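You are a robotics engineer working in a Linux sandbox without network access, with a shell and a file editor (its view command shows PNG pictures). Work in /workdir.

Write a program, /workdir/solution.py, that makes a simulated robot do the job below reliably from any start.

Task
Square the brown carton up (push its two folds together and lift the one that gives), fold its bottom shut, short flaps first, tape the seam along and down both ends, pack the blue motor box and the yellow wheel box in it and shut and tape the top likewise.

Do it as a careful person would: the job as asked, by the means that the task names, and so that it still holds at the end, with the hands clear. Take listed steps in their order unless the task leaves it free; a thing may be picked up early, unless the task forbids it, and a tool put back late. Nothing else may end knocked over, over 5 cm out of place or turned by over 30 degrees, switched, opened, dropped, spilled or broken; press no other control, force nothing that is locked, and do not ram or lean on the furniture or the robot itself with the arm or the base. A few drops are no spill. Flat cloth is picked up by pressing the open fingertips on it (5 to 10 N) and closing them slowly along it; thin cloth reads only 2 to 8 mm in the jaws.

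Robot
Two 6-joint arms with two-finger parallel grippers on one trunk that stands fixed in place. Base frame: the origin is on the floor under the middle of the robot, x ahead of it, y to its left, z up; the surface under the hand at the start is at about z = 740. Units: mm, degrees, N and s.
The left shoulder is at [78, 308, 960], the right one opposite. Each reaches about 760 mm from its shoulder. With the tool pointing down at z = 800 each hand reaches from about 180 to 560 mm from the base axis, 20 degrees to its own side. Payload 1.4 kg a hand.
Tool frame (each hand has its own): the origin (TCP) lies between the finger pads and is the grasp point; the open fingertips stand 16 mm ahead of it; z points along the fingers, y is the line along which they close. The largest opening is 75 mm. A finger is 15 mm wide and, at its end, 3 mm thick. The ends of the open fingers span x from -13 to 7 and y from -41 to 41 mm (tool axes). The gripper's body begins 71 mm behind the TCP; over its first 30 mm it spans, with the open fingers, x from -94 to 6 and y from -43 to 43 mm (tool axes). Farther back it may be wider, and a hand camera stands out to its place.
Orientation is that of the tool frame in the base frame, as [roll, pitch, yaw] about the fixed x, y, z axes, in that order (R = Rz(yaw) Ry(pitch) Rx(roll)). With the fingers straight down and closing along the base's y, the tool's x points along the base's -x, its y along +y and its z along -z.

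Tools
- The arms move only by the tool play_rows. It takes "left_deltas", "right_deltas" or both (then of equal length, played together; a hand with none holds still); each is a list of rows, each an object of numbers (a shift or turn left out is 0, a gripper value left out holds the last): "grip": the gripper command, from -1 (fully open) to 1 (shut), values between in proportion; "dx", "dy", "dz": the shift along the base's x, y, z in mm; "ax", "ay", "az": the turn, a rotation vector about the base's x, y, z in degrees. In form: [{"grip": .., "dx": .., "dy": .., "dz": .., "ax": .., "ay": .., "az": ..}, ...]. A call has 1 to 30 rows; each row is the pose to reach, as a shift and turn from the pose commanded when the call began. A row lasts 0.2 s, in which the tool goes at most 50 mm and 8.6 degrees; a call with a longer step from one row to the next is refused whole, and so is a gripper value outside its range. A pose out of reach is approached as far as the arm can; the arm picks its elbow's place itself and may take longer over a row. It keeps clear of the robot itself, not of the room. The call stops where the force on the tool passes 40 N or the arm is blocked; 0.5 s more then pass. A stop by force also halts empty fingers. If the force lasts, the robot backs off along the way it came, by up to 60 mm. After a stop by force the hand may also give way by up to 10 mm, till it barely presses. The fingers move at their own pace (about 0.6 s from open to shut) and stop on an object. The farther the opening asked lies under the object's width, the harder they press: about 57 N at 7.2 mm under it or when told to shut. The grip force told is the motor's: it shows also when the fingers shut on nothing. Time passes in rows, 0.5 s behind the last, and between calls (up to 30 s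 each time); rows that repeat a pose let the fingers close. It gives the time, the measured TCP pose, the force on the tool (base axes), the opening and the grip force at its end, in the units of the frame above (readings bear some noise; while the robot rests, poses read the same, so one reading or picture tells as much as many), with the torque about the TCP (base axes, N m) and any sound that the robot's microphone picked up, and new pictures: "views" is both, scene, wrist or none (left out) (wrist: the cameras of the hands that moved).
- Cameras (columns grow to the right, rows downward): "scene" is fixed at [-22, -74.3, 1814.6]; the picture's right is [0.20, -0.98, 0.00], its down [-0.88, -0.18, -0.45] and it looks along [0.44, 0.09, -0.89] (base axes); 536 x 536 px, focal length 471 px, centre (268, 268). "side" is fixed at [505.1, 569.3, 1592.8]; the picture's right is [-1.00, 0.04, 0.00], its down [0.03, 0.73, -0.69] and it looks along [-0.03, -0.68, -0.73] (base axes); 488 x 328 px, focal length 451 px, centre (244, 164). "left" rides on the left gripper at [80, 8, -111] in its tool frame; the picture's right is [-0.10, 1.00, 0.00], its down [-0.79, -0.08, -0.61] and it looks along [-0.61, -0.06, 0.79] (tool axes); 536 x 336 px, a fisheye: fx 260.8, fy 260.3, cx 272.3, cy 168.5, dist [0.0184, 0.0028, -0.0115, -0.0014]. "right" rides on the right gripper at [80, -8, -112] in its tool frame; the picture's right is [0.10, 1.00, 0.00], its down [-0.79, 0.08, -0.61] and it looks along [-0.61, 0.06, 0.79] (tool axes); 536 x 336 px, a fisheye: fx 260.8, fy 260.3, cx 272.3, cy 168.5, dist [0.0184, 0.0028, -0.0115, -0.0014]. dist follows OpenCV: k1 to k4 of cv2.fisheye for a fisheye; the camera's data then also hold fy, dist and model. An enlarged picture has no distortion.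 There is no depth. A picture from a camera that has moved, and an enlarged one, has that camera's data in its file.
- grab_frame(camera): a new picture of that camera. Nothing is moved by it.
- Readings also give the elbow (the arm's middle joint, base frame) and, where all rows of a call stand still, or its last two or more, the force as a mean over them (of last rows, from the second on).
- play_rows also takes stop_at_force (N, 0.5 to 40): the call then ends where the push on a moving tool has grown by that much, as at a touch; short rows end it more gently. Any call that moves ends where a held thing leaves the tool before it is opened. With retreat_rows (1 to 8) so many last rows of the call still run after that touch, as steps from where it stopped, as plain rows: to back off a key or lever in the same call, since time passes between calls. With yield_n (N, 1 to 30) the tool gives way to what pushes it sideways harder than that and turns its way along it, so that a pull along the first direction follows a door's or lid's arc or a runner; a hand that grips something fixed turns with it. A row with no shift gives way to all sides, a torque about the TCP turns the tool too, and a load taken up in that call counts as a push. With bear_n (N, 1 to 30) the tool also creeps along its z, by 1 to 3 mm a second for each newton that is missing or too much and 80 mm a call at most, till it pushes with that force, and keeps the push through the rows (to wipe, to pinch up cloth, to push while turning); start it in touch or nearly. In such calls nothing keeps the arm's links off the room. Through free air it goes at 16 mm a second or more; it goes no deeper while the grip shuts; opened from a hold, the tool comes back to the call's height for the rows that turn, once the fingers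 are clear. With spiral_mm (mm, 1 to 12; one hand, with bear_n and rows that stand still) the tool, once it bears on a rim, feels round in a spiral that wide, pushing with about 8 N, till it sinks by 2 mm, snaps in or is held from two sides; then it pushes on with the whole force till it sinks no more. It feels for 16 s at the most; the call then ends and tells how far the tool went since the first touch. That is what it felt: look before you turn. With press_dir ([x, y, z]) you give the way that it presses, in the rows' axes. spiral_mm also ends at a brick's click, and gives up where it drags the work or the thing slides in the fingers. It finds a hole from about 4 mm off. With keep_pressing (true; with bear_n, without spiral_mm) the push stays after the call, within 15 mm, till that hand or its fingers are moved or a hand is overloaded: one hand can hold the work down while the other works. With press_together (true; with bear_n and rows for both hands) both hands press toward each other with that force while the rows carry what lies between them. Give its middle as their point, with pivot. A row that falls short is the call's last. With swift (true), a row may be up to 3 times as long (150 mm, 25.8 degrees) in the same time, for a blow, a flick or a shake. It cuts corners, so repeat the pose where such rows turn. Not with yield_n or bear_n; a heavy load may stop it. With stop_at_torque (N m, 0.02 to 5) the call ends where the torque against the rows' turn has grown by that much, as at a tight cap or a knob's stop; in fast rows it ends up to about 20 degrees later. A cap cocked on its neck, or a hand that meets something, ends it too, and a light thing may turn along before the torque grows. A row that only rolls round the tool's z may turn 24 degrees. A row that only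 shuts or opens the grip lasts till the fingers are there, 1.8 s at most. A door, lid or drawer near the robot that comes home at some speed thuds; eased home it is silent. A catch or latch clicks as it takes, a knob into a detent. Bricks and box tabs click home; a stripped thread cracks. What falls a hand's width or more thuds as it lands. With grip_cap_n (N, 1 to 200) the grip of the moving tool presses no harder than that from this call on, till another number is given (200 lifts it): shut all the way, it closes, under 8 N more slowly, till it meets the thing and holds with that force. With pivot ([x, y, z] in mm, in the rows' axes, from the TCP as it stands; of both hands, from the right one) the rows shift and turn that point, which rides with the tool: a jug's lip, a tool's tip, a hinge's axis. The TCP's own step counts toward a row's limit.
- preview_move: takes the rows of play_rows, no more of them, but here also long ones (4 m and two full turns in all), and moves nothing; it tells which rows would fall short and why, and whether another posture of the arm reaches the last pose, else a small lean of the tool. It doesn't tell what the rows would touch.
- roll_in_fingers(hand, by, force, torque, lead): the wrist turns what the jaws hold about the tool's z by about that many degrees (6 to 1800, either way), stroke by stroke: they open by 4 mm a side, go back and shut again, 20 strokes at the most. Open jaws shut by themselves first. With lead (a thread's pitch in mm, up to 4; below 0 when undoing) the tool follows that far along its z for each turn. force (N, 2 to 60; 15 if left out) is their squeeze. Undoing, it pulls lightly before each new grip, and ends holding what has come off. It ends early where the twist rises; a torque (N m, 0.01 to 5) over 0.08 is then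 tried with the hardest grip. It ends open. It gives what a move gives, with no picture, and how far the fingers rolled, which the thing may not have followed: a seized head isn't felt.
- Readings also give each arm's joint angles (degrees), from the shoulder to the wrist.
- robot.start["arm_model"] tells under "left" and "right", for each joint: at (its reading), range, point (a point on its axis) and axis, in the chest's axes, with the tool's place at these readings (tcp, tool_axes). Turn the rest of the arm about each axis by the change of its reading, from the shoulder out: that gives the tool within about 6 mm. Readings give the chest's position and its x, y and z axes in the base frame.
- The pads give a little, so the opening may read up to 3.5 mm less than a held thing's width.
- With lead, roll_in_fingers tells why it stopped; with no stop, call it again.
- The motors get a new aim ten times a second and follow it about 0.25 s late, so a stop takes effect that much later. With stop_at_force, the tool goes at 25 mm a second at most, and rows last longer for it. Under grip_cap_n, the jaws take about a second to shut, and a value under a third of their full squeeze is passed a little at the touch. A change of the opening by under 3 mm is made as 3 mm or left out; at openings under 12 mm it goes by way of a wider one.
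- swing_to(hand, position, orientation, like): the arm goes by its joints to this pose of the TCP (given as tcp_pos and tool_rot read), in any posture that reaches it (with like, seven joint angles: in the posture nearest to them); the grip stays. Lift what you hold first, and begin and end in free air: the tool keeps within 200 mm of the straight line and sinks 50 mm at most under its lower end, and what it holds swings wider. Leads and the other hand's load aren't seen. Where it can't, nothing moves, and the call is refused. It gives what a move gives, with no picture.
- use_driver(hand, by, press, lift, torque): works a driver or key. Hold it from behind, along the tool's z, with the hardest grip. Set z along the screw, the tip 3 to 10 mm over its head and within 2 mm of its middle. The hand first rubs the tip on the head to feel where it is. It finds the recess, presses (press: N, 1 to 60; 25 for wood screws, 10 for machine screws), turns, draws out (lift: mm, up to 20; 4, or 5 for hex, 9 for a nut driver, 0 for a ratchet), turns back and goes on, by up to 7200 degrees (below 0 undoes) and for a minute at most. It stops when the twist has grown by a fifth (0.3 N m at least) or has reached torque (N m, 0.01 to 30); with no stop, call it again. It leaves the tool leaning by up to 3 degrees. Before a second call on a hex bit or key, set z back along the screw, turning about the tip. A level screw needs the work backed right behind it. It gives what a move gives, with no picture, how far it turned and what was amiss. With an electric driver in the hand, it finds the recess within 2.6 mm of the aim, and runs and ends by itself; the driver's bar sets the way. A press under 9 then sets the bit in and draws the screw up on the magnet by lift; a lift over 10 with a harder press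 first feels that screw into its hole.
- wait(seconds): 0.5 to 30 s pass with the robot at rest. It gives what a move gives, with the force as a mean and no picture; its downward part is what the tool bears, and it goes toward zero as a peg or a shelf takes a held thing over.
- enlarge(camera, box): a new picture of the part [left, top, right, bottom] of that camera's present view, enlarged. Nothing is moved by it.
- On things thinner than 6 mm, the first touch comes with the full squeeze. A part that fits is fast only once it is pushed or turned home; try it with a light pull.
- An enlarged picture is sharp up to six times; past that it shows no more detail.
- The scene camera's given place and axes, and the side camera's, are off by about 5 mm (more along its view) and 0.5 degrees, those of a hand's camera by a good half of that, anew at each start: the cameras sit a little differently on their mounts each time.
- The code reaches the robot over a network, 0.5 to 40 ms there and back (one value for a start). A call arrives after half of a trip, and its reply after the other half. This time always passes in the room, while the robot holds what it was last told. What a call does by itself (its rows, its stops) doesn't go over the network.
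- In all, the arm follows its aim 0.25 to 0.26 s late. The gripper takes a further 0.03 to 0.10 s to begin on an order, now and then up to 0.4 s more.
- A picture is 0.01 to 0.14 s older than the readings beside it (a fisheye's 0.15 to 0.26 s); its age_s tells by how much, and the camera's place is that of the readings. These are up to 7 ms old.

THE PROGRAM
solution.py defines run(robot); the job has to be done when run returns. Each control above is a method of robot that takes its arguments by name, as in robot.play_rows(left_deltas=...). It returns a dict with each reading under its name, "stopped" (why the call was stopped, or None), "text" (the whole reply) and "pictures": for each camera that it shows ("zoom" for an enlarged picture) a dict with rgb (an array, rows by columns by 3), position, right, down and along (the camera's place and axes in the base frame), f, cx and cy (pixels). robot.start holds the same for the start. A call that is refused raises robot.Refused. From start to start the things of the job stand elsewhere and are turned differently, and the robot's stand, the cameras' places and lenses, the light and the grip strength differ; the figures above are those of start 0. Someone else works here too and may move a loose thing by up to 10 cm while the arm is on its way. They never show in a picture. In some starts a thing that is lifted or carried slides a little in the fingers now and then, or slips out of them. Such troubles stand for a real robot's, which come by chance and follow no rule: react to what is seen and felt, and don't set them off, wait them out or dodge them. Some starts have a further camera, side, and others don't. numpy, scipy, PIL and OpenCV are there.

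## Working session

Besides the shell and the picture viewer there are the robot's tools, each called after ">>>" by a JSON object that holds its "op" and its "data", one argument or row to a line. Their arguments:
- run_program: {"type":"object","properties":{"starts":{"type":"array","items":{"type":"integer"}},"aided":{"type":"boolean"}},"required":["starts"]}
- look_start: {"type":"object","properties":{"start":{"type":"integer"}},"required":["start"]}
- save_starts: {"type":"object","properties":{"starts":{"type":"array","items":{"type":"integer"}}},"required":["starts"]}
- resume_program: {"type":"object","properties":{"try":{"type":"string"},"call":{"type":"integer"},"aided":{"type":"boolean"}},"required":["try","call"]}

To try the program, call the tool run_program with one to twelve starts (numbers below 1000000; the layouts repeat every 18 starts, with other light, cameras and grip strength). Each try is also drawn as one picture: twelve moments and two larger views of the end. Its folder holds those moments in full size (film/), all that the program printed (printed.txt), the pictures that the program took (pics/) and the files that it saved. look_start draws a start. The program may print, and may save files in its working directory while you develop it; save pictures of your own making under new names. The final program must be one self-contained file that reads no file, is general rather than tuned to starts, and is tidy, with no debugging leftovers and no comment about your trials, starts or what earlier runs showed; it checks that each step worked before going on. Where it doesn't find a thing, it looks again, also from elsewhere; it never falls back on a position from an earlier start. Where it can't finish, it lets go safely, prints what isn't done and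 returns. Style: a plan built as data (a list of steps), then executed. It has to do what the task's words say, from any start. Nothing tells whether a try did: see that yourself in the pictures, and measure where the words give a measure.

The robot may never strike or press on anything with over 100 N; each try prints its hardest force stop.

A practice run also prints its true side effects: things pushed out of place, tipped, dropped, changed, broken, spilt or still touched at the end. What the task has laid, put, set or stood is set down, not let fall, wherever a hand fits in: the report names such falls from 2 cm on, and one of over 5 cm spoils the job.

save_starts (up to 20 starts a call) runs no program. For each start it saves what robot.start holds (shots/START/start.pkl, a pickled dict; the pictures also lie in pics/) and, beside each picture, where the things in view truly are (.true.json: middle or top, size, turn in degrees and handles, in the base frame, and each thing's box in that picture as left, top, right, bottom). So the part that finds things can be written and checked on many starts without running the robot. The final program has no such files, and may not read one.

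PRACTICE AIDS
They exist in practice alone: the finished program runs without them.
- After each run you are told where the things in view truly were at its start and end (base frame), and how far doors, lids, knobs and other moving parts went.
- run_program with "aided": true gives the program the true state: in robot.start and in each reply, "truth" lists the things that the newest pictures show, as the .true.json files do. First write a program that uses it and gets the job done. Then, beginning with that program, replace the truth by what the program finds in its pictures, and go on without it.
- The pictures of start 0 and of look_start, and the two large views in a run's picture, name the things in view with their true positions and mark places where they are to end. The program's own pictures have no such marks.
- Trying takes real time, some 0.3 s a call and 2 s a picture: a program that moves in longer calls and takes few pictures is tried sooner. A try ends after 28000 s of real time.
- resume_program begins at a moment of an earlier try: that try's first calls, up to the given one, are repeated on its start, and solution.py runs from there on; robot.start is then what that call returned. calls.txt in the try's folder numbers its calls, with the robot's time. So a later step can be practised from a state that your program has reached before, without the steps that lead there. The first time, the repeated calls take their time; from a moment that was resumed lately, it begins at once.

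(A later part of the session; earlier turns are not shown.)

```bash
cd /workdir; cat src/70_job.py
```

```text
# ---------------------------------------------------------------------------------------------- job

REST = {'left': vec(-6, -4, 106, 78, 90, -6), 'right': vec(-38, 0, 104, 76, 90, -38)}


# What a hand holds: the thing, balls that cover it, the way to set it down again, the way out from there,
# and the jaws' opening for that.
Load = namedtuple('Load', 'thing balls down out opening')


class Body:
    """Knows where the things are, and moves the arms among them."""

    def __init__(self, robot):
        self.hands = Hands(robot)
        self.eyes = Eyes(self.hands)
        self.bench = self.carton = self.gun = None
        self.boxes = {}
        self.loads = {}
        self.rest = dict(REST)
        self.unsure = []
        self.leeway = 3

    def room(self, *without):
        things = [self.bench, self.gun, *self.boxes.values()]
        without += tuple(load.thing for load in self.loads.values())
        return TRUNK + self.unsure + [solid for thing in things for solid in (thing.bulk() if thing else ())
                                      if not any(thing is other for other in without)]

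    def around(self, hand):
        """All that a hand has to keep clear of on its way."""
        other = OTHER[hand]
        return self.room() + (self.carton.bulk() if self.carton else []) \
            + arm_solids(other, self.hands.q(other), self.hands.width(other))

    def travel(self, goals, least=0):
        """Brings the hands through free air to their joint angles, one after the other."""
        hands = self.hands
        goals = {hand: q for hand, q in goals.items() if np.abs(q - hands.q(hand)).max() > 0.3}
        room = self.room() + (self.carton.bulk() if self.carton else [])
        options = []
        for order in (list(goals), list(goals)[::-1]):
            q = {hand: hands.q(hand) for hand in SIDE}
            legs = []
            for hand in order:
                other = arm_solids(OTHER[hand], q[OTHER[hand]], hands.width(OTHER[hand]))
                load = self.loads[hand].balls if hand in self.loads else ()
                legs.append((hand, *route(hand, q[hand], goals[hand], room + other, hands.width(hand), load)))
                q[hand] = goals[hand]
            options.append((min((clear for _, _, clear in legs), default=99), legs))
            if options[-1][0] > 12 or len(goals) < 2:
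                break
        clear, legs = max(options, key=lambda option: option[0])
        if clear < 8: self.log('route', round(clear))  #dev
        if clear < least - self.leeway:
            raise Trouble('no free way for the arm')
        for hand, path, _ in legs:
            hands.follow({hand: path[2::2]}, pace=35)

    def withdraw(self, hands=SIDE):
        self.travel({hand: self.rest[hand] for hand in hands}, least=-60)

    def start(self, strokes, width=None):
        """Sets the jaws and goes to the first station of the strokes."""
        self.log('margins', {hand[0]: (round(s.margin), round(s.cost)) for hand, s in strokes.items()})  #dev
        if tightest(strokes) < -self.leeway:
            raise Trouble('the hands cannot reach there')
        if width is not None:
            self.hands.jaws(strokes, width)
        self.travel({hand: stroke.q[0] for hand, stroke in strokes.items()})

    def play(self, strokes, first, last=None, pace=10, rest=0):
        self.hands.follow({hand: stroke.q[first:last] for hand, stroke in strokes.items()}, pace, rest)

    def set_down(self, hand):
        load = self.loads[hand]
        self.travel({hand: load.down[0]}, least=-60)
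        self.hands.follow({hand: load.down[1:]}, 8, rest=1)
        self.hands.jaws([hand], load.opening)
        del self.loads[hand]
        self.hands.follow({hand: load.out}, 15)

    def recover(self):
        """After trouble: backs the hands off, sets down what they hold, and looks where the carton is now."""
        hands = self.hands
        if self.bench is None:
            return
        hands.relax(SIDE)
        for hand in SIDE:
            if hands.width(hand) < 8:
                self.loads.pop(hand, None)
            elif hand not in self.loads:
                hands.jaws([hand], min(hands.width(hand) + 10, WIDEST))
            links = chain(hand, hands.q(hand))
            if links.tcp[2] < 980:
                back = moved(hand, hands.q(hand), -25 * links.R[:, 2])
                hands.follow({hand: [back, moved(hand, back, 50 * UP)]})
        for hand in sorted(SIDE, key=lambda hand: hand in self.loads):
            if hand in self.loads:
                self.set_down(hand)
            self.withdraw([hand])
        if self.gun:
            self.inspect()

    def look(self, *names):
        self.hands.wait(0.5)
        return self.eyes.look(*names)

    def peep(self, hand, points, facing=UP):
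        """A picture of some points, taken by a hand from a posture that suits."""
        self.travel({hand: viewpoint(hand, self.rest[hand], self.around(hand), points, facing)})
        return self.look(hand)

    def find(self, name, thing, pictures):
        """Finds a thing anywhere on the table: in the given pictures, or else in new ones, patch by patch."""
        turns = range(-80, 81, 16) if thing.paint == 'card' else range(0, 360 if thing.paint == 'red' else 180, 20)
        patches = [block(self.bench.at(along), self.bench.yaw, 260, 450, 0) for along in (-470, 470, -240, 240, 0)]
        for attempt in range(9):
            match = seek(pictures, self.bench, thing._replace(yaw=self.bench.yaw), turns)
            self.said('seek ' + name, match)  #dev
            if match.good:
                return match.thing._replace(yaw=wrap(match.thing.yaw, 360))
            if match.likely and attempt % 2 == 0:
                points = np.vstack(match.thing.parts())
            elif patches:
                points = outline([patches.pop(0)])
            else:
                break
            hand = min(SIDE, key=lambda hand: radius(hand, points.mean(0)) + 1000 * (hand in self.loads))
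            pictures = pictures + self.peep(hand, points)
            self.withdraw([hand])
        raise Trouble(f'the {name} is nowhere to be seen')

    def spot(self, name, thing, hand):
        """Looks from a hand for a small thing near its last place, and all over the table if it is not there."""
        turns = range(-40, 41, 20) if thing.paint == 'red' else range(-90, 90, 30)
        match = locate(self.look(hand), thing, turns=turns, bench=self.bench)
        self.said(name, match)  #dev
        return match.thing if match.good else self.find(name, thing, self.look('scene', *SIDE))

    def inspect(self, *others):
        """Looks at the carton from three sides. It is taken to be as last known, or as one of the others."""
        self.withdraw()
        self.pictures = self.look('scene', *SIDE)
        match = choose(self.pictures, [self.carton, *others])
        self.said('carton', match)  #dev
        if not match.good:
            raise Trouble('the carton does not look as it should')
        self.carton = match.thing
        return self.carton

    def approach(self, plan, width):
        """Goes to the start of the strokes that plan gives, and makes sure that the carton is still there."""
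        for _ in range(4):
            known = self.carton
            strokes = plan()
            self.start(strokes, width)
            self.said('still', locate(self.look('scene', *SIDE), known), quiet=True)  #dev
            if same_place(locate(self.look('scene', *SIDE), known).thing, known):
                return strokes
            if same_place(self.inspect(), known):
                self.start(strokes, width)
                return strokes
        raise Trouble('the carton does not stay where it is')


class Job(Body):
    # ---- getting ready

    def find_table(self):
        """Raises the arms, one after the other, till the scene camera sees the leaflet on the table."""
        hands = self.hands
        for hand in ('right', 'left'):
            q = hands.q(hand)
            raised = vec(q[0], -15, 95, 78, 90, q[5])
            aside = vec(-38, -15, 95, 78, 90, -38) if hand == 'right' else raised
            hands.follow({hand: [*np.linspace(q, raised, 4)[1:], *np.linspace(raised, aside, 5)[1:]]}, 35, rest=2)
            scene, left, right = self.look('scene', *SIDE)
            board, likeness = find_board(scene)
            if likeness > 0.2:
                self.bench = find_bench([(scene, 1), (left, 0.5), (right, 0.5)], board)
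                self.unsure = [block(self.bench.at(), self.bench.yaw, 1300, 700, 130)]
                return
        raise Trouble('the table with the leaflet is nowhere to be seen')

    def calibrate(self):
        """Shows the leaflet to both hands from many sides, and works out the errors of joints and cameras."""
        hands, eyes = self.hands, self.eyes
        for count in (9, 10, 11):
            self.withdraw(['left'])
            self.travel({'right': vec(-38, -15, 95, 78, 90, -38)}, least=-60)
            shots = [eyes.shoot('scene')]
            scene = eyes.develop(*shots[0])
            board = find_board(scene)[0]
            self.bench = self.bench._replace(board=board)
            zoom = eyes.zoom(scene, board.spot(vec(-215, 215, -215, 215), vec(-5, -5, 310, 310)))
            master = Print(zoom, board, (np.abs(Print.RIGHT) < 205) & (np.abs(Print.HEIGHT - 150) < 145))
            sightings = []
            for hand in SIDE:
                for q in varied_views(hand, hands.q(hand), self.around(hand), board, count):
                    with contextlib.suppress(Trouble):
                        self.travel({hand: q}, least=18)
                        hands.wait(1)
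                        shots.append(eyes.shoot(hand))
                        pixels = master.follow(Print(eyes.develop(*shots[-1]), board))
                        if pixels:
                            sightings.append(Sighting(hand, shots[-1][2][hand][0], shots[-1][1], *pixels))
                self.withdraw([hand])
            self.log('sightings', [sum(s.hand == hand for s in sightings) for hand in SIDE])  #dev
            if min(sum(sighting.hand == hand for sighting in sightings) for hand in SIDE) >= 6:
                found = adjust(board, zoom.camera, sightings)
                self.log('miss %.2f' % found.miss, *(np.round(v, 1).tolist() for v in (found.scene, *found.offsets.values())))  #dev
                if found.miss < 0.9:
                    OFFSETS.update(found.offsets)
                    eyes.askew, eyes.seats = found.scene, found.seats
                    self.pictures = [eyes.develop(*shot) for shot in shots]
                    return
        raise Trouble("the hands' pictures of the leaflet do not agree")

    def survey(self):
        """Finds the things, and settles where the work is to be done."""
        board = find_board(self.pictures[0])[0]
        self.bench = find_bench([(picture, 0.2 if k else 1) for k, picture in enumerate(self.pictures)], board)
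        self.withdraw()
        pictures = self.look('scene', *SIDE) + self.pictures[1:]
        self.carton = self.find('carton', Sleeve(0 * UP, 0, 2), pictures)
        self.boxes = {name: self.find(name, box, pictures) for name, box in BOXES.items()}
        self.gun, self.gun_home = self.find('tape gun', Gun(0 * UP, 0), pictures), None
        self.unsure = []
        room = TRUNK + self.bench.bulk()
        self.work, self.tape_yaw, self.hold = work_place(room, self.bench)
        standing = squarely(self.work, 'bottom').bulk()
        busy = [block(self.work + UP * TABLE, yaw, 520, 400, 700) for yaw in (45, 135)]
        self.rest = {hand: viewpoint(hand, REST[hand], room + busy, corners(standing[0]), stay=0.06) for hand in SIDE}
        self.choose_packer(room)
        staying = [box for name, box in self.boxes.items() if self.packable(name)]
        self.opening = opening_place(self.room(*self.boxes.values()), self.bench, self.work, self.carton, staying)
        self.log('W', self.work[:2], round(self.tape_yaw), self.hold[0], 'O', self.opening.centre[:2], round(self.opening.yaw), self.packer, self.upright.centre[:2])  #dev

    def choose_packer(self, room):
        """Takes the hand that has the boxes nearer, if there is room on the table for them on its side."""
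        spots = free_spots(room + self.gun.bulk(), self.bench)

        def cost(hand):
            needed = work_patches(self.work, squarely(packing_place(room, self.bench, self.work, hand), 'top'))
            return np.sort(waiting_cost(room, self.bench, needed, hand, spots))[25] \
                + 0.03 * sum(radius(hand, box.centre) for box in self.boxes.values())

        self.log('packer', [round(cost(hand)) for hand in SIDE])  #dev
        self.packer = min(SIDE, key=cost)
        self.upright = squarely(packing_place(room, self.bench, self.work, self.packer), 'top')
        self.packings = {name: packing_grips(room, self.upright, self.packer, box, k == 0)
                         for k, (name, box) in enumerate(self.boxes.items())}

    def needed(self):
        """The patches of table that the work still takes."""
        patches = work_patches(self.work, self.upright)
        if isinstance(self.carton, Sleeve):
            parked = gun_place(self.room(self.gun, *self.boxes.values()), self.bench, self.work, self.gun, self.hold)
            patches += [elbow_room(self.opening)] + [solid for pose in between(self.carton, self.opening)
                                                     + between(self.gun, parked) for solid in pose.bulk()]
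        return patches

    def packable(self, name):
        box = self.boxes[name]
        return best_packing(self.room(box), box, self.packings[name]) is not None

    def clear_boxes(self):
        """Moves the boxes, nearest first, till each is out of the way and can be packed from where it is."""
        needed = self.needed()
        for name in sorted(self.boxes, key=lambda name: radius(self.packer, self.boxes[name].centre)):
            for moves in range(5):
                if self.packable(name) and not in_the_way(self.boxes[name], needed):
                    break
                if moves == 4:
                    raise Trouble(f'found no good place for the {name}')
                self.hop(name, needed)

    def hop(self, name, needed):
        def plan(box):
            return best_hop(self.room(box), self.bench, self.carton, box, needed, self.packer, self.packings[name])

        _, grip, goal = self.take_box(name, plan)
        self.log('hop', name, tuple(grip), goal.centre[:2], round(goal.yaw))  #dev
        lay = grasp_stroke(self.room(), goal, grip).q
        self.loads[grip.hand] = self.loads[grip.hand]._replace(down=lay[:1:-1], out=lay[1::-1])
        self.set_down(grip.hand)
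        self.boxes[name] = self.spot(name, goal, grip.hand)
        self.withdraw([grip.hand])

    def take_box(self, name, plan):
        """Picks a box up by the plan that is made for it; its second part is the hold."""
        for _ in range(6):
< truncated lines 294-385 >
...eels for the right fold at a height over the table, and pushes and lifts it against the left hand.
        Gives the right hand's stroke as it fits the fold, or None if it missed that."""
        hands, along = self.hands, self.carton.along
        anvil, lift = strokes['left'], strokes['right']
        self.st('table')  #dev
        wanted = hands.place('right', PAD_EDGE)[2] + height
        trim = 0 * UP
        for _ in range(16):
            hands.follow({'right': moved('right', lift.q[3], trim)}, 6, rest=2)
            tip = hands.place('right', PAD_EDGE)
            if -dot(hands.lag('right'), along) > 10:
                break
            trim = trim + 5 * along + 0.8 * (wanted - tip[2]) * UP
        else:
            return None
        self.log('h %.1f after %d' % (tip[2] - wanted + height, _))  #dev
        lift = lift._replace(q=moved('right', lift.q, along * dot(tip - lift.at[4], along) + UP * (wanted - TABLE - 11)))
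        hands.follow({'left': anvil.q[3:7], 'right': lift.q[4:8]}, 6, rest=2)
        self.log('span', round(dot(hands.place('left', anvil.point) - hands.place('right', PAD_EDGE), along), 1)); self.st('push'); self.peek(force=True)  #dev
        return lift

    def carry_over(self, anvil, lift):
        """The right hand takes the raised fold round its arc, yields where it presses too hard on the wall,
        and holds it there till the creases have set."""
        hands, along = self.hands, self.carton.along
        angles = [angle for angle, _, _ in RAISING if angle >= self.carton.angle]
        arc = lift.q[-3 - len(angles):-3]
        hands.follow({'left': anvil.q[7], 'right': arc[0]}, 8)
        relief = 0.0
        for angle, q in zip(angles[1:], arc[1:]):
            hands.follow({'right': moved('right', q, relief * UP)}, 8, rest=1)
            relief += max(dot(hands.lag('right'), mix(-along, UP, angle)) - 4, 0)
            if angle == 102:
                hands.follow({'left': anvil.q[8:]})
        self.st('over relief %.0f' % relief); self.peek()  #dev
        hands.wait(10)
        hands.follow({'right': moved('right', lift.q[-3:], relief * UP)}, 12)
        self.carton = self.carton._replace(angle=92)

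    def swing(self, plan, goal, skews=()):
        """Pinches the carton between two finger tips and lifts it, so that it swings round."""
        strokes = self.approach(lambda: plan(self.room(), self.carton, goal), 0)
        self.play(strokes, 1, 4, pace=6, rest=2)
        self.st('pinched')  #dev
        self.play(strokes, 4, 7, pace=7, rest=4)
        self.st('hanging'); self.peek(force=True)  #dev
        self.play(strokes, 7, -2, pace=6, rest=2)
        self.play(strokes, -2)
        before, self.carton = self.carton, goal
        if self.inspect(before, *(goal._replace(skew=skew) for skew in skews))[2] != goal.end:
            raise Trouble('the carton did not swing round')

    def stand_up(self):
        if isinstance(self.carton, Sleeve):
            goal = squarely(self.work, 'bottom')
            if tightest(stand_strokes(self.room(), self.carton, goal)) < 1:
                self.bring(self.opening, 35, 3)
            self.swing(stand_strokes, goal, (-18, -9, 9, 18))

    def turn_over(self):
        if self.carton.end == 'bottom':
            self.bring(squarely(self.work, 'bottom'), 30)
            self.swing(flip_strokes, self.upright)

    def bring(self, pose, within, degrees=5):
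        """Shifts the opened carton to within some distance of a pose, and turns it to that."""
        for moves in range(8):
            here = self.carton
            goal = here._replace(centre=pose.centre, yaw=pose.yaw)
            if same_place(here, goal, within + 2 * moves, degrees + moves / 2):
                return
            ways = [(couple_strokes, here._replace(yaw=goal.yaw)), (carry_strokes, goal)]
            if size(here.centre - goal.centre) >= within + 2 * moves:
                ways = [(carry_strokes, goal._replace(yaw=square_yaw(goal.centre))), (shove_strokes, shoved(here, goal)[1]),
                        (couple_strokes, here._replace(yaw=square_yaw(here.centre)))]
            plan, goal = next((way for way in ways if not same_place(here, way[1])
                               and tightest(way[0](self.room(), here, way[1])) > 0), ways[0])
            self.log(plan.__name__)  #dev
            self.play(self.approach(lambda: plan(self.room(), self.carton, goal), 0), 1, pace=7)
            self.carton = goal
            self.inspect()
        raise Trouble('the carton does not come to its place')

    # ---- flaps and tape

    def fold_short(self):
        self.bring(squarely(self.work, self.carton.end), 18)
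        strokes = self.approach(lambda: short_strokes(self.room(), self.carton), 40)
        self.play(strokes, 1, len(SHORT_FOLD), pace=8)
        self.st('short'); self.peek()  #dev
        self.hands.wait(10)
        self.play(strokes, len(SHORT_FOLD), pace=15)
        self.carton = self.carton._replace(short=80, skew=0)
        self.check_flaps('short', 55 if self.carton.end == 'top' else 75)

    def check_flaps(self, kind, least):
        self.inspect()
        angles = flap_angles(views_of(self.pictures, self.carton, 60), self.carton, kind)
        self.log(kind, angles.tolist())  #dev
        if angles[:, 1].min() < least:
            self.carton = self.carton._replace(**{kind: angles.mean()})
            raise Trouble(f'the {kind} flaps do not stay down')

    def fold_long(self):
        self.bring(self.carton._replace(centre=self.work, yaw=self.tape_yaw), 22)
        folded = len(LONG_FOLD)
        if self.carton.end == 'bottom':
            strokes = self.approach(lambda: {hand: long_stroke(self.room(), self.carton, hand) for hand in SIDE}, 0)
            self.play(strokes, 1, folded - 1, pace=8)
        else:
            self.hands.jaws(['left'], 50)
            self.hands.jaws(['right'], 0)
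            strokes = self.approach(lambda: {'left': hold_stroke(self.room(), self.carton),
                                             'right': long_stroke(self.room(), self.carton, 'right', 80)}, None)
            hold = strokes['left'].q
            self.hands.follow({'left': hold[1:4]}, 8)
            self.hands.follow({'left': hold[4:], 'right': strokes['right'].q[1:folded]}, 6)
            self.st('right long'); self.peek()  #dev
            self.hands.follow({'left': hold[2::-1]}, 15)
            strokes['left'] = long_stroke(self.room(), self.carton, 'left', 60)
            self.start({'left': strokes['left']}, 0)
            self.play({'left': strokes['left']}, 1, folded - 1, pace=6)
        self.st('long'); self.peek()  #dev
        self.hands.wait(10)
        self.play(strokes, folded, pace=15)
        self.carton = self.carton._replace(short=90, long=53)
        self.check_flaps('long', 40)

    def look_at_gun(self, plan, width):
        """Goes to the start of the stroke that plan gives for the gun, and plans it anew for what the hand sees."""
        for _ in range(3):
            self.start({'right': plan()}, width)
            before, self.gun = self.gun, self.spot('tape gun', self.gun, 'right')
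            if same_place(self.gun, before, 25, 10):
                self.gun_home = self.gun_home or self.gun
                return {'right': plan()}
        raise Trouble('the tape gun does not stay where it is')

    def drag_gun(self, goal):
        """Drags the gun to a place by the boss of its roll, in stages if the wrist cannot turn so far."""
        def stage():
            return next((pose for pose in between(self.gun, goal)[:0:-1]
                         if drag_stroke(self.room(self.gun), self.gun, pose).margin > 0), goal)

        for _ in range(4):
            drag = self.look_at_gun(lambda: drag_stroke(self.room(self.gun), self.gun, stage()), 50)
            reached = stage()
            self.play(drag, 0, 3, pace=8, rest=1)
            self.grip_gun('boss', BOSS_WIDTH)
            self.st('boss', ['right'])  #dev
            self.play(drag, 3, -1, pace=8, rest=1)
            self.hands.jaws(['right'], 50)
            self.play(drag, -1, pace=15)
            self.gun = self.spot('tape gun', reached, 'right')
            if same_place(self.gun, goal, 25, 12):
                return
        raise Trouble('the tape gun does not come along')

    def grip_gun(self, part, width):
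        self.hands.jaws(['right'], 0, grip_cap_n=200)
        if abs(self.hands.width('right') - width) > 6:
            raise Trouble(f"the tape gun's {part} is not between the fingers")

    def take_gun(self):
        if gun_stroke(self.room(self.gun), self.gun, self.hold).margin < 8:
            self.drag_gun(gun_place(self.room(self.gun), self.bench, self.work, self.gun, self.hold))
        free = self.look_at_gun(lambda: gun_stroke(self.room(self.gun), self.gun, self.hold), 45)['right'].q
        held = gun_stroke(self.room(self.gun), self.gun, self.hold, True).q
        self.hands.follow({'right': free}, rest=1)
        self.grip_gun('handle', GUN_WIDTH)
        self.loads['right'] = Load(self.gun, self.hold.load, [*held, free[2]], free[1::-1], 45)
        self.eyes.look('right')  #dev
        self.hands.follow({'right': held[1::-1]}, 12)
        self.st('gun', ['right']); self.look('right')  #dev
        self.check_hold('right', 'tape gun', 12)

    def tape(self):
        """The left hand holds the long flaps down while the right one draws the gun over the seam."""
        hands = self.hands
        self.take_gun()
        shut = self.carton._replace(long=90)
        straddle, beside = ({'left': stroke} for stroke in steady_strokes(self.room(), shut))
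        self.start(straddle, WIDEST)
        self.play(straddle, 1, 4, pace=8)
        self.carton = shut
        self.st('steady'); self.peek()  #dev
        tape = {'right': tape_stroke(self.room(), shut, self.hold)}
        self.start(tape)
        self.play(tape, 1, 4, pace=6, rest=2)
        self.st('far wall'); self.eyes.look('right'); self.peek()  #dev
        self.play(tape, 4, len(TAPE_FAR), pace=6)
        self.st('lid'); self.peek()  #dev
        self.play(straddle, 4)
        hands.jaws(['left'], 0)
        self.play(beside, 0, 3)
        self.st('beside'); self.peek()  #dev
        self.play(tape, len(TAPE_FAR), -len(TAPE_CUT), pace=6)
        self.st('near wall'); self.peek()  #dev
        for k in range(-len(TAPE_CUT), -1): hands.heard = ''; self.play(tape, k, k + 1, pace=6); self.st('cut', ['right'])  #dev
        self.play(tape, -1, pace=6)  #dev
        if False:  #dev
            self.play(tape, -len(TAPE_CUT), pace=6)
        self.st('cut'); self.peek(); hands.heard = ''  #dev
        self.play(beside, 3)
        self.withdraw(['left'])
        self.eyes.look('right')  #dev
        self.set_down('right')
        self.gun = self.spot('tape gun', self.gun, 'right')
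        self.check_flaps('long', 80)
        self.check_tape()

    def check_tape(self):
        """Looks for the tape along the seam and, from either side, down the end walls."""
        carton, pictures = self.carton, list(self.pictures)
        spots = [carton.lid + s * carton.along for s in range(-105, 106, 30)]
        for hand, end in SIDE.items():
            edge = carton.lid + end * (HALF_LONG + CARD) * carton.along
            spots += [edge - drop * UP for drop in (20, 32)]
            pictures += self.peep(hand, outline([block(edge - 30 * UP, carton.yaw, 1, 100, 0)]), end * carton.along)
            self.withdraw([hand])
        self.log('tape', self.r.n, np.round(tape_contrast(pictures, carton, np.array(spots)) * 100))  #dev
        if tape_contrast(pictures, carton, np.array(spots)).min() < 0.1:
            raise Trouble('the tape does not lie all along the seam and down both ends')

    def pack(self, name):
        if not self.holds(self.boxes[name]):
            self.put_in(name)
        del self.boxes[name]
        self.inspect()

    def holds(self, box):
        return distance(box.at(0, 0, 20), self.carton.bulk()) < -15

    def put_in(self, name):
        first = len(self.boxes) == len(BOXES)
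        self.bring(self.upright, 18)

        def plan(box):
            room = self.room(box)
            return best_packing(room + self.carton.bulk(), box, packing_grips(room, self.carton, self.packer, box, first))

        width = self.boxes[name].lengths[1]
        _, grip, _, stroke = self.take_box(name, plan)
        self.log('pack', name, tuple(grip))  #dev
        pack = {grip.hand: stroke}
        self.start(pack)
        self.check_hold(grip.hand, name, 35)
        self.play(pack, 1, 6)
        self.st('down', [grip.hand])  #dev
        self.hands.jaws([grip.hand], width + 10)
        del self.loads[grip.hand]
        if first:
            self.play(pack, 6, 7)
            self.hands.jaws([grip.hand], 0)
        self.play(pack, 6 + first)
        inside = BOXES[name]._replace(centre=self.carton.at(14, 55 if first else -14, 8 - TABLE), yaw=self.carton.yaw)
        match = locate(self.look(grip.hand), inside)
        self.said('in ' + name, match)  #dev
        if not (match.likely and self.holds(match.thing)):
            raise Trouble(f'the {name} is not to be seen in the carton')

    def return_gun(self):
        self.drag_gun(self.gun_home)
        self.withdraw()

    def perform(self, title, step, *details):
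        """Does a step of the plan and tells whether it is done. After trouble it tries again, and then
        takes more of the margin that the strokes are planned with."""
        troubles = (Trouble, self.hands.robot.Refused)
        for self.leeway in LEEWAYS:
            try:
                step(self, *details)
                return True
            except troubles as trouble:
                print(f'Could not {title}: {trouble}.')
                self.troubled(trouble)  #dev
            with contextlib.suppress(*troubles):
                self.recover()
        return False


LEEWAYS = 3, 6, 10, 14
PLAN = [
    ('find the table', Job.find_table),
    ('calibrate the arms and cameras', Job.calibrate),
    ('find the things', Job.survey),
    ('clear the work place', Job.clear_boxes),
    ('bring the flat carton within reach', Job.slide),
    ('square the carton up', Job.square_up),
    ('stand it with its bottom up', Job.stand_up),
    ('fold the short bottom flaps', Job.fold_short),
    ('fold the long bottom flaps', Job.fold_long),
    ('tape the bottom', Job.tape),
    ('turn the carton over', Job.turn_over),
    ('pack the blue motor box', Job.pack, 'blue motor box'),
    ('pack the yellow wheel box', Job.pack, 'yellow wheel box'),
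    ('fold the short top flaps', Job.fold_short),
    ('fold the long top flaps', Job.fold_long),
    ('tape the top', Job.tape),
    ('put the tape gun back', Job.return_gun),
]


def run(robot):
    job = Job(robot)
    for k, step in enumerate(PLAN):
        if not job.perform(*step):
            print('Not done: ' + '; '.join(title for title, *_ in PLAN[k:]) + '.')
            return
    print('The carton is packed, shut and taped.')
```

```bash
cd /workdir; sed -n 292,388p src/70_job.py
```

```text
        """Picks a box up by the plan that is made for it; its second part is the hold."""
        for _ in range(6):
            box = self.boxes[name]
            chosen = plan(box)
            if chosen is None:
                self.nudge(name)
                continue
            grip = chosen[1]
            self.withdraw([OTHER[grip.hand]])
            self.start({grip.hand: grasp_stroke(self.room(box), box, grip)}, WIDEST)
            self.boxes[name] = seen = self.spot(name, box, grip.hand)
            if same_place(seen, box, 25, 12):
                break
        else:
            raise Trouble(f'the {name} cannot be grasped')
        grasp = {grip.hand: grasp_stroke(self.room(seen), seen, grip)}
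        self.play(grasp, 0, 3, rest=1)
        self.hands.jaws([grip.hand], 0, grip_cap_n=25)
        if abs(self.hands.width(grip.hand) - seen.lengths[1]) > 12:
            raise Trouble(f'the {name} is not between the fingers')
        q = grasp[grip.hand].q
        self.loads[grip.hand] = Load(seen, grip.load(seen), q[:1:-1], q[1::-1], WIDEST)
        self.play(grasp, 3)
        self.st('lifted', [grip.hand])  #dev
        self.check_hold(grip.hand, name, 35)
        return chosen

    def check_hold(self, hand, name, least):
        if self.hands.width(hand) < least:
            raise Trouble(f'the {name} slipped out of the fingers')

    def nudge(self, name):
        """Turns a box that lies too far and too much across for the jaws."""
        def plan(hand):
            return nudge_stroke(self.room(self.boxes[name]), self.boxes[name], hand)

        hand = min(SIDE, key=lambda hand: plan(hand)[0].cost)
        self.withdraw([OTHER[hand]])
        self.start({hand: plan(hand)[0]}, 0)
        self.boxes[name] = self.spot(name, self.boxes[name], hand)
        stroke, turned = plan(hand)
        self.log('nudge', name, hand, turned.centre[:2], round(turned.yaw))  #dev
        self.start({hand: stroke})
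        self.play({hand: stroke}, 1, pace=6)
        self.boxes[name] = self.spot(name, turned, hand)

    # ---- from the flat carton to a standing one

    def slide(self):
        """Slides the flat carton to where both hands reach its folds."""
        hands = self.hands
        for _ in range(5):
            flat = self.inspect()
            if same_place(flat, self.opening, 22, 4):
                return
            strokes = self.approach(lambda: slide_strokes(self.room(), self.carton, self.opening), 0)
            self.play(strokes, 1, 2)
            last = len(next(iter(strokes.values())).q) - 2
            trims = {hand: 0 * UP for hand in strokes}
            for k in [2, *range(2, last + 1), last, last]:
                hands.follow({hand: moved(hand, s.q[k], trims[hand]) for hand, s in strokes.items()}, 8, rest=2)
                for hand, s in strokes.items():
                    behind = (s.at[k] - hands.place(hand, s.point)) * FLAT
                    trims[hand] = trims[hand] + 0.7 * behind + 0.7 * (hands.lag(hand)[2] - 4.5) * UP
                self.st('slide', strokes)  #dev
            hands.relax(strokes)
            self.play(strokes, -1)
            self.carton = self.opening
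        raise Trouble('the flat carton does not slide')

    def square_up(self):
        """Pushes the two folds together, lifts the right one and carries it over till the carton stays square."""
        hands = self.hands
        for height, force in ((9.7, 22), (8.5, 23), (11, 23), (7.5, 24), (12.5, 24)):
            if self.carton.angle < 5:
                self.slide()
            hands.jaws(['left'], 0)
            hands.jaws(['right'], WIDEST)
            strokes = self.approach(lambda: {'left': anvil_stroke(self.room(), self.carton, force),
                                             'right': raise_stroke(self.room(), self.carton, force)}, None)
            self.play(strokes, 1, 3, pace=6, rest=2)
            lift = strokes['right'] if self.carton.angle > 5 else self.break_open(strokes, height)
            if lift:
                self.carry_over(strokes['left'], lift)
            else:
                hands.relax(SIDE)
                self.play(strokes, 0, 1)
            angles = [angle for angle in (92, 2, 15, 30, 45, 60, 76, 104) if angle != self.carton.angle]
            if abs(self.inspect(*(self.carton._replace(angle=angle) for angle in angles)).angle - 90) < 15:
                return
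        raise Trouble('the carton does not stay square')

    def break_open(self, strokes, height):
        """Feels for the right fold at a height over the table, and pushes and lifts it against the left hand.
        Gives the right hand's stroke as it fits the fold, or None if it missed that."""
        hands, along = self.hands, self.carton.along
        anvil, lift = strokes['left'], strokes['right']
```

```bash
cd /workdir; cat src/60_strokes.py
```

```text
# ------------------------------------------------------------------------------------------ strokes
# Each function plans one manipulation for the things as they stand, and moves nothing.

def leaning(hand, at, z):
    """A tool orientation with the camera turned towards the arm's mount, or down."""
    return axes(z, unit((MOUNT[hand] - at) * FLAT) - 0.8 * UP)


def outward(hand, at):
    return unit((at - MOUNT[hand]) * FLAT)


def square_yaw(at):
    """The yaw at which the two ends of the carton are equally well within reach."""
    return bearing(outward('left', at) + outward('right', at)) + 88


def squarely(at, end):
    return Carton(at, square_yaw(at), end)


def total(strokes):
    return sum(stroke.cost for stroke in strokes.values())


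def tightest(strokes):
    return min(stroke.margin for stroke in strokes.values())


def between(start, goal):
    """The poses of a thing on its way over the table."""
    count = 2 + int(max(abs(goal.yaw - start.yaw) / 15, size(goal.centre - start.centre) / 60))
    return [start._replace(centre=start.centre * (1 - u) + goal.centre * u, yaw=start.yaw * (1 - u) + goal.yaw * u)
            for u in np.linspace(0, 1, count)]


def grasp_stroke(room, box, grip):
    """The open jaws come down over a box, and rise with it. Played backwards it sets the box down."""
    tcp, R = grip.pose(box)
    return aim(grip.hand, [Station(tcp - R[:, 2] * back + UP * rise, R, width=WIDEST, solids=box.bulk())
                           for back, rise in ((45, 40), (30, 8), (0, 0), (0, 15), (0, 75))], room, 0 * UP)


def nudge_stroke(room, box, hand):
    """Shut finger tips push a far box at one end of its near side, which turns its length towards the arm.
    Gives the stroke and the box as it then lies."""
    skew = wrap(box.yaw - bearing(box.centre - MOUNT[hand]), 180)
    box = box._replace(yaw=bearing(box.centre - MOUNT[hand]) + skew)
    way, pivot = np.sign(skew), box.centre - 24 * box.along
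    poses = [box._replace(centre=pivot + 24 * heading(yaw), yaw=yaw)
             for yaw in box.yaw - np.linspace(0, np.clip(skew, -35, 35), 4)]
    stations = []
    for pose, gap, rise in ((box, 40, 50), (box, 15, 0), *((pose, 0, 0) for pose in poses), (poses[-1], 25, 40)):
        at = pose.at(box.lengths[0] / 2 - 12, -way * (box.lengths[1] / 2 + 4 + gap), 24 + rise)
        R = leaning(hand, at, mix(-UP, outward(hand, at), 45))
        stations.append(Station(at, R, way * pose.across * (gap == 0), 0, pose.bulk()))
    return aim(hand, stations, room, lean=(30, 30, 110)), poses[-1]


def pack_stroke(room, carton, box, grip, first):
    """Sets a box down beside the carton's middle line; the first one is then pushed to the wall."""
    opening = box.lengths[1] + 10
    moves = [(12 if first else -14, rise, opening) for rise in (205, 150, 100, 50, 10, -2)]
    if first:
        moves += [(12, 36, opening), (-26, 36, 0), (-26, 10, 0), (28, 10, 0), (15, 40, 0)]
    moves += [(0 if first else -14, rise, moves[-1][2]) for rise in (100, 185)]
    strokes = []
    for flip in (0, 180):
        tcp, R = grip.pose(box._replace(centre=carton.centre + 14 * carton.along, yaw=carton.yaw + flip))
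        strokes.append(aim(grip.hand, [
            Station(tcp + carton.across * side + UP * (2 * CARD + rise), R, width=width, solids=carton.shaft(),
                    loose=np.interp(rise, (50, 205), (0, 1))) for side, rise, width in moves],
            room, 0 * UP, lean=(28, 28, 0), drift=0, rounds=4))
    return min(strokes, key=lambda stroke: stroke.cost)


def press_stroke(room, hand, poses, spot, rounds):
    """Shut finger tips press on a spot of the flat carton and take it along through its poses."""
    points = [pose.at(*spot, pose.thickness(spot[0])) for pose in poses]
    moves = [(points[0] + 50 * UP, 0 * UP), (points[0] + 12 * UP, 0 * UP), (points[0], -6 * UP)] \
        + [(point, 3 * unit(point - last) - 6 * UP) for last, point in zip(points, points[1:])] \
        + [(points[-1] + 50 * UP, 0 * UP)]
    return aim(hand, [Station(at, leaning(hand, at, -UP), push) for at, push in moves], room, vec(2, 0, 16),
               lean=(14, 14, 110), rounds=rounds)


def slide_strokes(room, flat, goal):
    """Two hands, well apart, shift and turn the flat carton; where only one reaches it, that one shifts it."""
    spots = [(along, across) for along in (-115, -50, 20, 85) for across in (-100, -35, 35, 100)]

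    def options(poses):
        return {hand: [(press_stroke(room, hand, poses, spot, 3), vec(*spot)) for spot in spots
                       if max(radius(hand, pose.at(*spot)) for pose in poses) < 600] for hand in SIDE}

    poses = between(flat, goal)
    found = options(poses)
    pairs = sorted(((left.cost + right.cost + 0.01 * over(220, size(a - b)), k, j)
                    for k, (left, a) in enumerate(found['left']) for j, (right, b) in enumerate(found['right'])
                    if size(a - b) > 140))
    for _, k, j in pairs[:6]:
        strokes = {hand: press_stroke(room, hand, poses, found[hand][i][1], 8) for hand, i in zip(SIDE, (k, j))}
        if tightest(strokes) > 2 and apart(strokes) > 15:
            return strokes
    poses = between(flat, flat._replace(centre=goal.centre))
    singles = [(stroke.cost + 0.002 * dot(spot, spot), hand, spot) for hand, found in options(poses).items()
               for stroke, spot in found]
    if not singles:
        raise Trouble('the flat carton is out of reach')
    _, hand, spot = min(singles, key=lambda single: single[0])
    return {hand: press_stroke(room, hand, poses, spot, 8)}


def anvil_stroke(room, flat, force=22):
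    """The shut left fingers stand on the table and stop the left fold."""
    R = axes(mix(-UP, -flat.along, 35), -flat.across)
    moves = [(25, 60, 0, 0), (16, 22, 0, 0), (14, 3, 0, 10), (14, 3, 0.4 * force, 12), (14, 3, 0.75 * force, 13),
             (14, 3, 0.75 * force, 13), (14, 3, 0.75 * force, 13), (14, 3, 2, 8), (35, 12, 0, 0), (100, 70, 0, 0)]
    return aim('left', [Station(flat.at(HALF_LONG + gap, 0, rise), R, -push * flat.along - down * UP)
                        for gap, rise, push, down in moves], room, vec(2, 0, 14), lean=(0, 45, 20), drift=0, rounds=6)


PAD_EDGE = vec(2, -WIDEST / 2, 16)
# Angle of the short walls, how far the finger is inside the arc of the fold, force along the arc.
RAISING = [(32, 0, 4), (48, 0, 3), (64, 3, 2.5), (78, 8, 2), (90, 15, 2), (102, 22, 2), (113, 28, 1.5), (124, 30, 1.5),
           (134, 30, 2)]


def raise_stroke(room, sleeve, force=22):
    """The edge of the right hand's outer pad pushes the right fold, lifts it and carries it over. If the fold
    is off the table already, the stroke takes it up where it is."""
    R = axes(mix(-UP, sleeve.along, 22), -sleeve.across)
    fold = sleeve.corner(-1, 1)
    moves = [(35, 60, 0, 0), (30, 20, 0, 0), (25, -8, 0, 0)]
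    if sleeve.angle < 5:
        fold = fold * FLAT + TABLE * UP
        moves = [(25, 60, 0, 0), (14, 20, 0, 0), (14, 0, 0, 5), (14, 11, 0, 0), (0, 16, force / 2, 0), (0, 23, force, 0),
                 (-1, 42, force, force / 14), (-8, 76, force, force / 6)]
    stations = [Station(fold - gap * sleeve.along + rise * UP, R, push * sleeve.along - down * UP, WIDEST)
                for gap, rise, push, down in moves]
    stations += [Station(sleeve._replace(angle=angle).corner(-1, 1) - inside * UP, R, push * sleeve.along, WIDEST)
                 for angle, inside, push in RAISING if angle >= sleeve.angle]
    stations += [Station(sleeve._replace(angle=angle).corner(-1, 1) + rise * UP - gap * sleeve.along, R, width=WIDEST)
                 for angle, gap, rise in ((110, 5, -20), (92, 15, 0), (90, 30, 40))]
    return aim('right', stations, room, PAD_EDGE, lean=(0, 30, 12), drift=1, rounds=6)


def push_stroke(room, hand, poses, wall, offset):
    """Shut finger tips push the standing carton through its poses. The wall is given by the angle from the
    carton's long axis to the way of the push, and the offset counts to the right of the wall's middle."""
    def station(pose, gap=0, rise=0):
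        inward, half = heading(pose.yaw + wall), HALF_WIDE if wall % 180 else HALF_LONG
        at = pose.centre + offset * np.cross(inward, UP) - (half + CARD + 3 + gap) * inward \
            + UP * (TABLE + pose.push_height + rise)
        return Station(at, leaning(hand, at, inward + 0.7 * outward(hand, at) - UP), 0.5 * inward, 0, pose.solids())

    moves = [(poses[0], 45, 30), (poses[0], 20), *((pose,) for pose in poses), (poses[-1], 20), (poses[-1], 45, 30)]
    return aim(hand, [station(*move) for move in moves], room, lean=(50, 50, 110))


def couple_strokes(room, carton, goal):
    """Two hands push on opposite walls, off their middles, and so turn the carton."""
    way, poses = np.sign(goal.yaw - carton.yaw), between(carton, goal)
    return min(({hand: push_stroke(room, hand, poses, wall + 90 * side, way * offset) for hand, side in SIDE.items()}
                for wall, offset in ((90, 60), (90 - 90 * way, 92)) if (wall + 90) % 360 in carton.faces), key=total)


def shoved(carton, goal):
    """The wall on which a push brings the carton nearest to a goal, and the carton after that push."""
    gain, wall = max((dot(goal.centre - carton.centre, heading(carton.yaw + wall)), wall) for wall in carton.faces)
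    return wall, carton._replace(centre=carton.centre + gain * heading(carton.yaw + wall))


def shove_strokes(room, carton, goal):
    """One hand pushes on the middle of a wall, which shifts the carton towards its goal."""
    wall, goal = shoved(carton, goal)
    return min(({hand: push_stroke(room, hand, between(carton, goal), wall, 0)} for hand in SIDE), key=total)


def pinch_strokes(room, pin, yaw, top, goal, goal_yaw, force, swing=0):
    """Two finger tips hold the carton by its end walls like an axle, lift this to the height top, carry it
    over to the goal and let go. They spin with the carton's swing, which their friction would else brake."""
    moves = [(pin + 40 * UP, yaw, 45, 0, 0), (pin, yaw, 18, 0, 0), (pin, yaw, 0, 0, 0), (pin, yaw, 0, force, 0),
             (pin + (top - pin[2]) / 3 * UP, yaw, 0, force, 0.28), (pin * FLAT + top * UP, yaw, 0, force, 0.85),
             (goal * FLAT + top * UP, goal_yaw, 0, force, 1), (goal, goal_yaw, 0, force, 1), (goal, goal_yaw, 0, 0, 1),
             (goal, goal_yaw, 20, 0, 1), (goal + 30 * UP, goal_yaw, 50, 0, 1)]
    return {hand: aim(hand, [Station(at + side * (HALF_LONG + CARD + 2 + gap) * heading(way),
                                     axes(-side * heading(way), -heading(way - 90)), -side * push * heading(way),
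                                     spin=-side * swing * share) for at, way, gap, push, share in moves],
                      room, lean=(16, 16, 120), drift=vec(1, 1, not swing), rounds=14) for hand, side in SIDE.items()}


def carry_strokes(room, carton, goal):
    """Held between two finger tips, the carton slides to its goal."""
    pin, end = (pose.at(0, 0, carton.pinch_height) for pose in (carton, goal))
    return pinch_strokes(room, pin, carton.yaw, pin[2], end, goal.yaw, 5)


def stand_strokes(room, sleeve, goal):
    """Held off its middle, the lying carton swings round so that its bottom end is up."""
    pin = (sleeve.corner(1, 0) + sleeve.corner(-1, 1)) / 2 - 39 * sleeve.across
    return pinch_strokes(room, pin, sleeve.yaw, 962, goal.at(0, -8, 175), goal.yaw, 4, 95)


def flip_strokes(room, carton, goal):
    """Held under its middle, the standing carton swings right round. The wrists spin along as far as they can."""
    for swing in (175, 130, 80, 0):
        strokes = pinch_strokes(room, carton.at(0, -15, 96), carton.yaw, 900, goal.at(0, 10, 95), goal.yaw, 4.5, swing)
        if tightest(strokes) > 4:
            break
    return strokes


# Angle of the flap, distance from the hinge, gap, force, tilt of the tool.
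SHORT_FOLD = [(0, 125, 25, 0, 25), (0, 68, 14, 0, 25), (0, 68, 0, 0, 25), (15, 68, 0, 2.5, 25), (30, 68, 0, 2.5, 25),
              (45, 66, 0, 2.5, 25), (60, 62, 0, 2.5, 25), (75, 58, 0, 3, 25), (90, 52, 0, 3, 25),
              (107, 48, 0, 4, 20), (125, 48, 0, 5, 10), (140, 48, 0, 6, 5), (152, 48, 0, 6, 0)]
SHORT_LEAVE = [(107, 48, 0, 0, 20), (70, 55, 0, 0, 25), (25, 115, 0, 0, 25)]


def short_strokes(room, carton):
    """The edge of one pad folds each short flap in, and on past level so that it stays there.
    At the top the boxes lie under the left one, which therefore stops sooner."""
    strokes = {}
    for hand, side in SIDE.items():
        hinge, inward = carton.hinge('short', side)
        stations = []
        for k, (angle, reach, gap, force, tilt) in enumerate(SHORT_FOLD + SHORT_LEAVE):
            if carton.end == 'top' and hand == 'left' and angle > 115:
                angle, force, tilt = 115, 5, 15
            normal = mix(UP, inward, angle + 90)
            at = hinge + reach * mix(UP, inward, angle) - (CARD + gap) * normal - 18 * carton.sideways
            pitch = np.interp(at[2] - carton.rim, (0, 70), (0, 15))
            R = axes(mix(mix(-UP, inward, tilt), carton.sideways, pitch), -carton.sideways)
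            shape = carton._replace(short=angle if k < len(SHORT_FOLD) else max(angle, 85))
            stations.append(Station(at, R, force * normal, 40, shape.solids()))
        strokes[hand] = aim(hand, stations, room, vec(0, 20 * side, 16), lean=(14, 25, 25))
    return strokes


LONG_FOLD = [(0, 70, 55, 0), (0, 64, 20, 0), (0, 64, 0, 0), (8, 65, 0, 4), (20, 67, 0, 4.5), (33, 68, 0, 4.5),
             (46, 66, 0, 4.5), (60, 63, 0, 4.5), (75, 60, 0, 4.5), (91, 55, 0, 6), (91, 55, 0, 15)]
LONG_LEAVE = [(60, 60, 0, 0), (35, 80, 0, 0), (10, 100, 30, 0)]


def long_stroke(room, carton, hand, shift=0):
    """Shut finger tips fold a long flap in, and keep to their own side of the seam."""
    between = block(carton.centre + UP * (carton.rim + 330), carton.yaw, 500, 10, 500)
    hinge, inward = carton.hinge('long', SIDE[hand])
    stations = []
    for k, (angle, reach, gap, force) in enumerate(LONG_FOLD + LONG_LEAVE):
        normal = mix(UP, inward, angle + 90)
        at = hinge + reach * mix(UP, inward, angle) - (CARD + 3 + gap) * normal + shift * carton.along
        shape = carton._replace(short=90, long=angle if k < len(LONG_FOLD) else max(angle, 53))
        stations.append(Station(at, leaning(hand, at, inward + 0.5 * outward(hand, at) - UP), force * normal, 0,
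                                shape.solids() + [between]))
    return aim(hand, stations, room, lean=(35, 35, 110))


def hold_stroke(room, carton):
    """One left finger keeps its short flap down near the hinge, while the other one braces the carton
    against the push of the right hand."""
    hinge, inward = carton.hinge('short', 1)
    at = hinge + 26 * inward + (HALF_WIDE + CARD) * carton.across + UP * CARD
    moves = [(110, 70, 18, 0, 0), (35, 20, 18, 0, 0), (18, 0, 15, 0, 0), (-2, 0, 15, 8, 0)] \
        + [(-2, 0, min(gap, 15), 8, force * cos(angle)) for angle, _, gap, force in LONG_FOLD[1:]]
    return aim('left', [Station(at + UP * rise - inward * back + carton.across * gap, axes(mix(-UP, inward, 45), -UP),
                                -down * UP - brace * carton.across, 50) for rise, back, gap, down, brace in moves],
               room, vec(7, 25, 16), lean=(0, 15, 0), drift=0, rounds=4)


def steady_strokes(room, carton):
    """The left hand holds the long flaps down for taping: first with a finger on each flap, then,
    once the tape holds the far half, with shut fingers beside the seam."""
    def stations(moves, across, swing, pitch, width):
        R = axes(mix(-UP, -mix(carton.along, carton.across, swing), pitch), -UP)
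        return [Station(carton.lid + s * carton.along + across * carton.across + rise * UP, R, -force * UP, width)
                for s, rise, force in moves]

    point = vec(7, 0, 16)
    return (aim('left', stations([(30, 90, 0), (30, 40, 2), (30, 0, 5), (30, 0, 18), (30, 0, 3), (35, 25, 0)],
                                 0, 0, 55, WIDEST), room, point, lean=(0, 8, 0), drift=0, rounds=4),
            aim('left', stations([(30, 25, 0), (10, 0, 2), (10, 0, 18), (10, 0, 0), (20, 60, 0)],
                                 68, 45, 65, 0), room, point, lean=(12, 12, 15), drift=0, rounds=5))


# The roller's way: place along the seam, height over the lid, direction of the surface (0 far wall,
# 90 lid, 180 near wall), force, attitude of the gun, pull, distance of the roller's axle.
TAPE_FAR = [(-160, -30, 0, 0, 358, 0, 12), (-144, -60, 0, 0, 360, 0, 12), (-124, -60, 0, 0, 360, 0, 12),
            (-124, -60, 0, 4.5, 361, 0, 12), (-124, -8, 0, 4.5, 359, 1, 12)] \
    + [(-116, -8, k, 5 + k / 45, 358 - k / 11, 1, 20) for k in range(15, 91, 15)] \
    + [(-70, 0, 90, 7, 346, 1, 12), (-25, 0, 90, 7, 343, 1, 12)]
TAPE_NEAR = [(40, 0, 90, 7, 328, 1, 12), (105, 0, 90, 7, 312, 1, 12), (116, 0, 90, 4, 309, 1, 12),
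             (138, 0, 90, 4, 306, 1, 12), (124, -16, 180, 0, 305, 1, 12), (124, -16, 180, 4.5, 304, 1, 12),
             (124, -62, 180, 4.5, 303, 1, 12)]
TAPE_CUT = [(124, -62, 180, 5, 322, 0, 12), (124, -62, 180, 5, 336, 0, 12), (124, -62, 180, 0, 330, 0, 12),
            (135, -62, 180, 0, 320, 0, 12), (158, -55, 180, 0, 322, 0, 12), (165, 20, 180, 0, 324, 0, 12)]


def tape_stroke(room, carton, hold):
    """The gun rolls the tape up the far wall, along the seam and down the near wall, and tilts to cut."""
    along, axle = carton.along, -carton.across
    stations = []
    for s, z, surface, force, attitude, pull, radius in TAPE_FAR + TAPE_NEAR + TAPE_CUT:
        normal, head = mix(-along, UP, surface), mix(-UP, along, attitude)
        R = np.column_stack([head, np.cross(axle, head), axle]) @ hold.tool
        stations.append(Station(carton.lid + s * along + z * UP + radius * normal, R,
                                pull * mix(UP, along, surface) - force * normal, GUN_WIDTH))
    return aim('right', stations, room, hold.in_hand(ROLLER), load=hold.load, weight=hold.weight)


def gun_stroke(room, gun, hold, held=False):
    """The right hand comes down on the gun's handle, or rises from it with the gun."""
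    R = turn(UP * gun.yaw) @ hold.tool
    return aim('right', [Station(gun.place(hold.grip) + UP * rise, R, width=45) for rise in (70, 12, 0)], room, 0 * UP,
               weight=hold.weight if held else None)


def drag_stroke(room, gun, goal):
    """The right hand takes the lying gun by the boss of its roll and drags it to another place."""
    path = between(gun, goal)
    moves = [(gun, 70, 50), (gun, 18, 50), (gun, -4, 50)] + [(pose, 1, BOSS_WIDTH) for pose in path] + [(goal, 70, 50)]
    midway = path[len(path) // 2]
    facing = bearing(MOUNT['right'] - midway.place(HUB)) - midway.yaw
    return aim('right', [Station(pose.place(HUB) * FLAT + UP * (BOSS + rise), axes(-UP, heading(facing + pose.yaw)),
                                 width=width) for pose, rise, width in moves],
               room, 0 * UP, lean=(0, 15, 110), drift=0, rounds=8)
```

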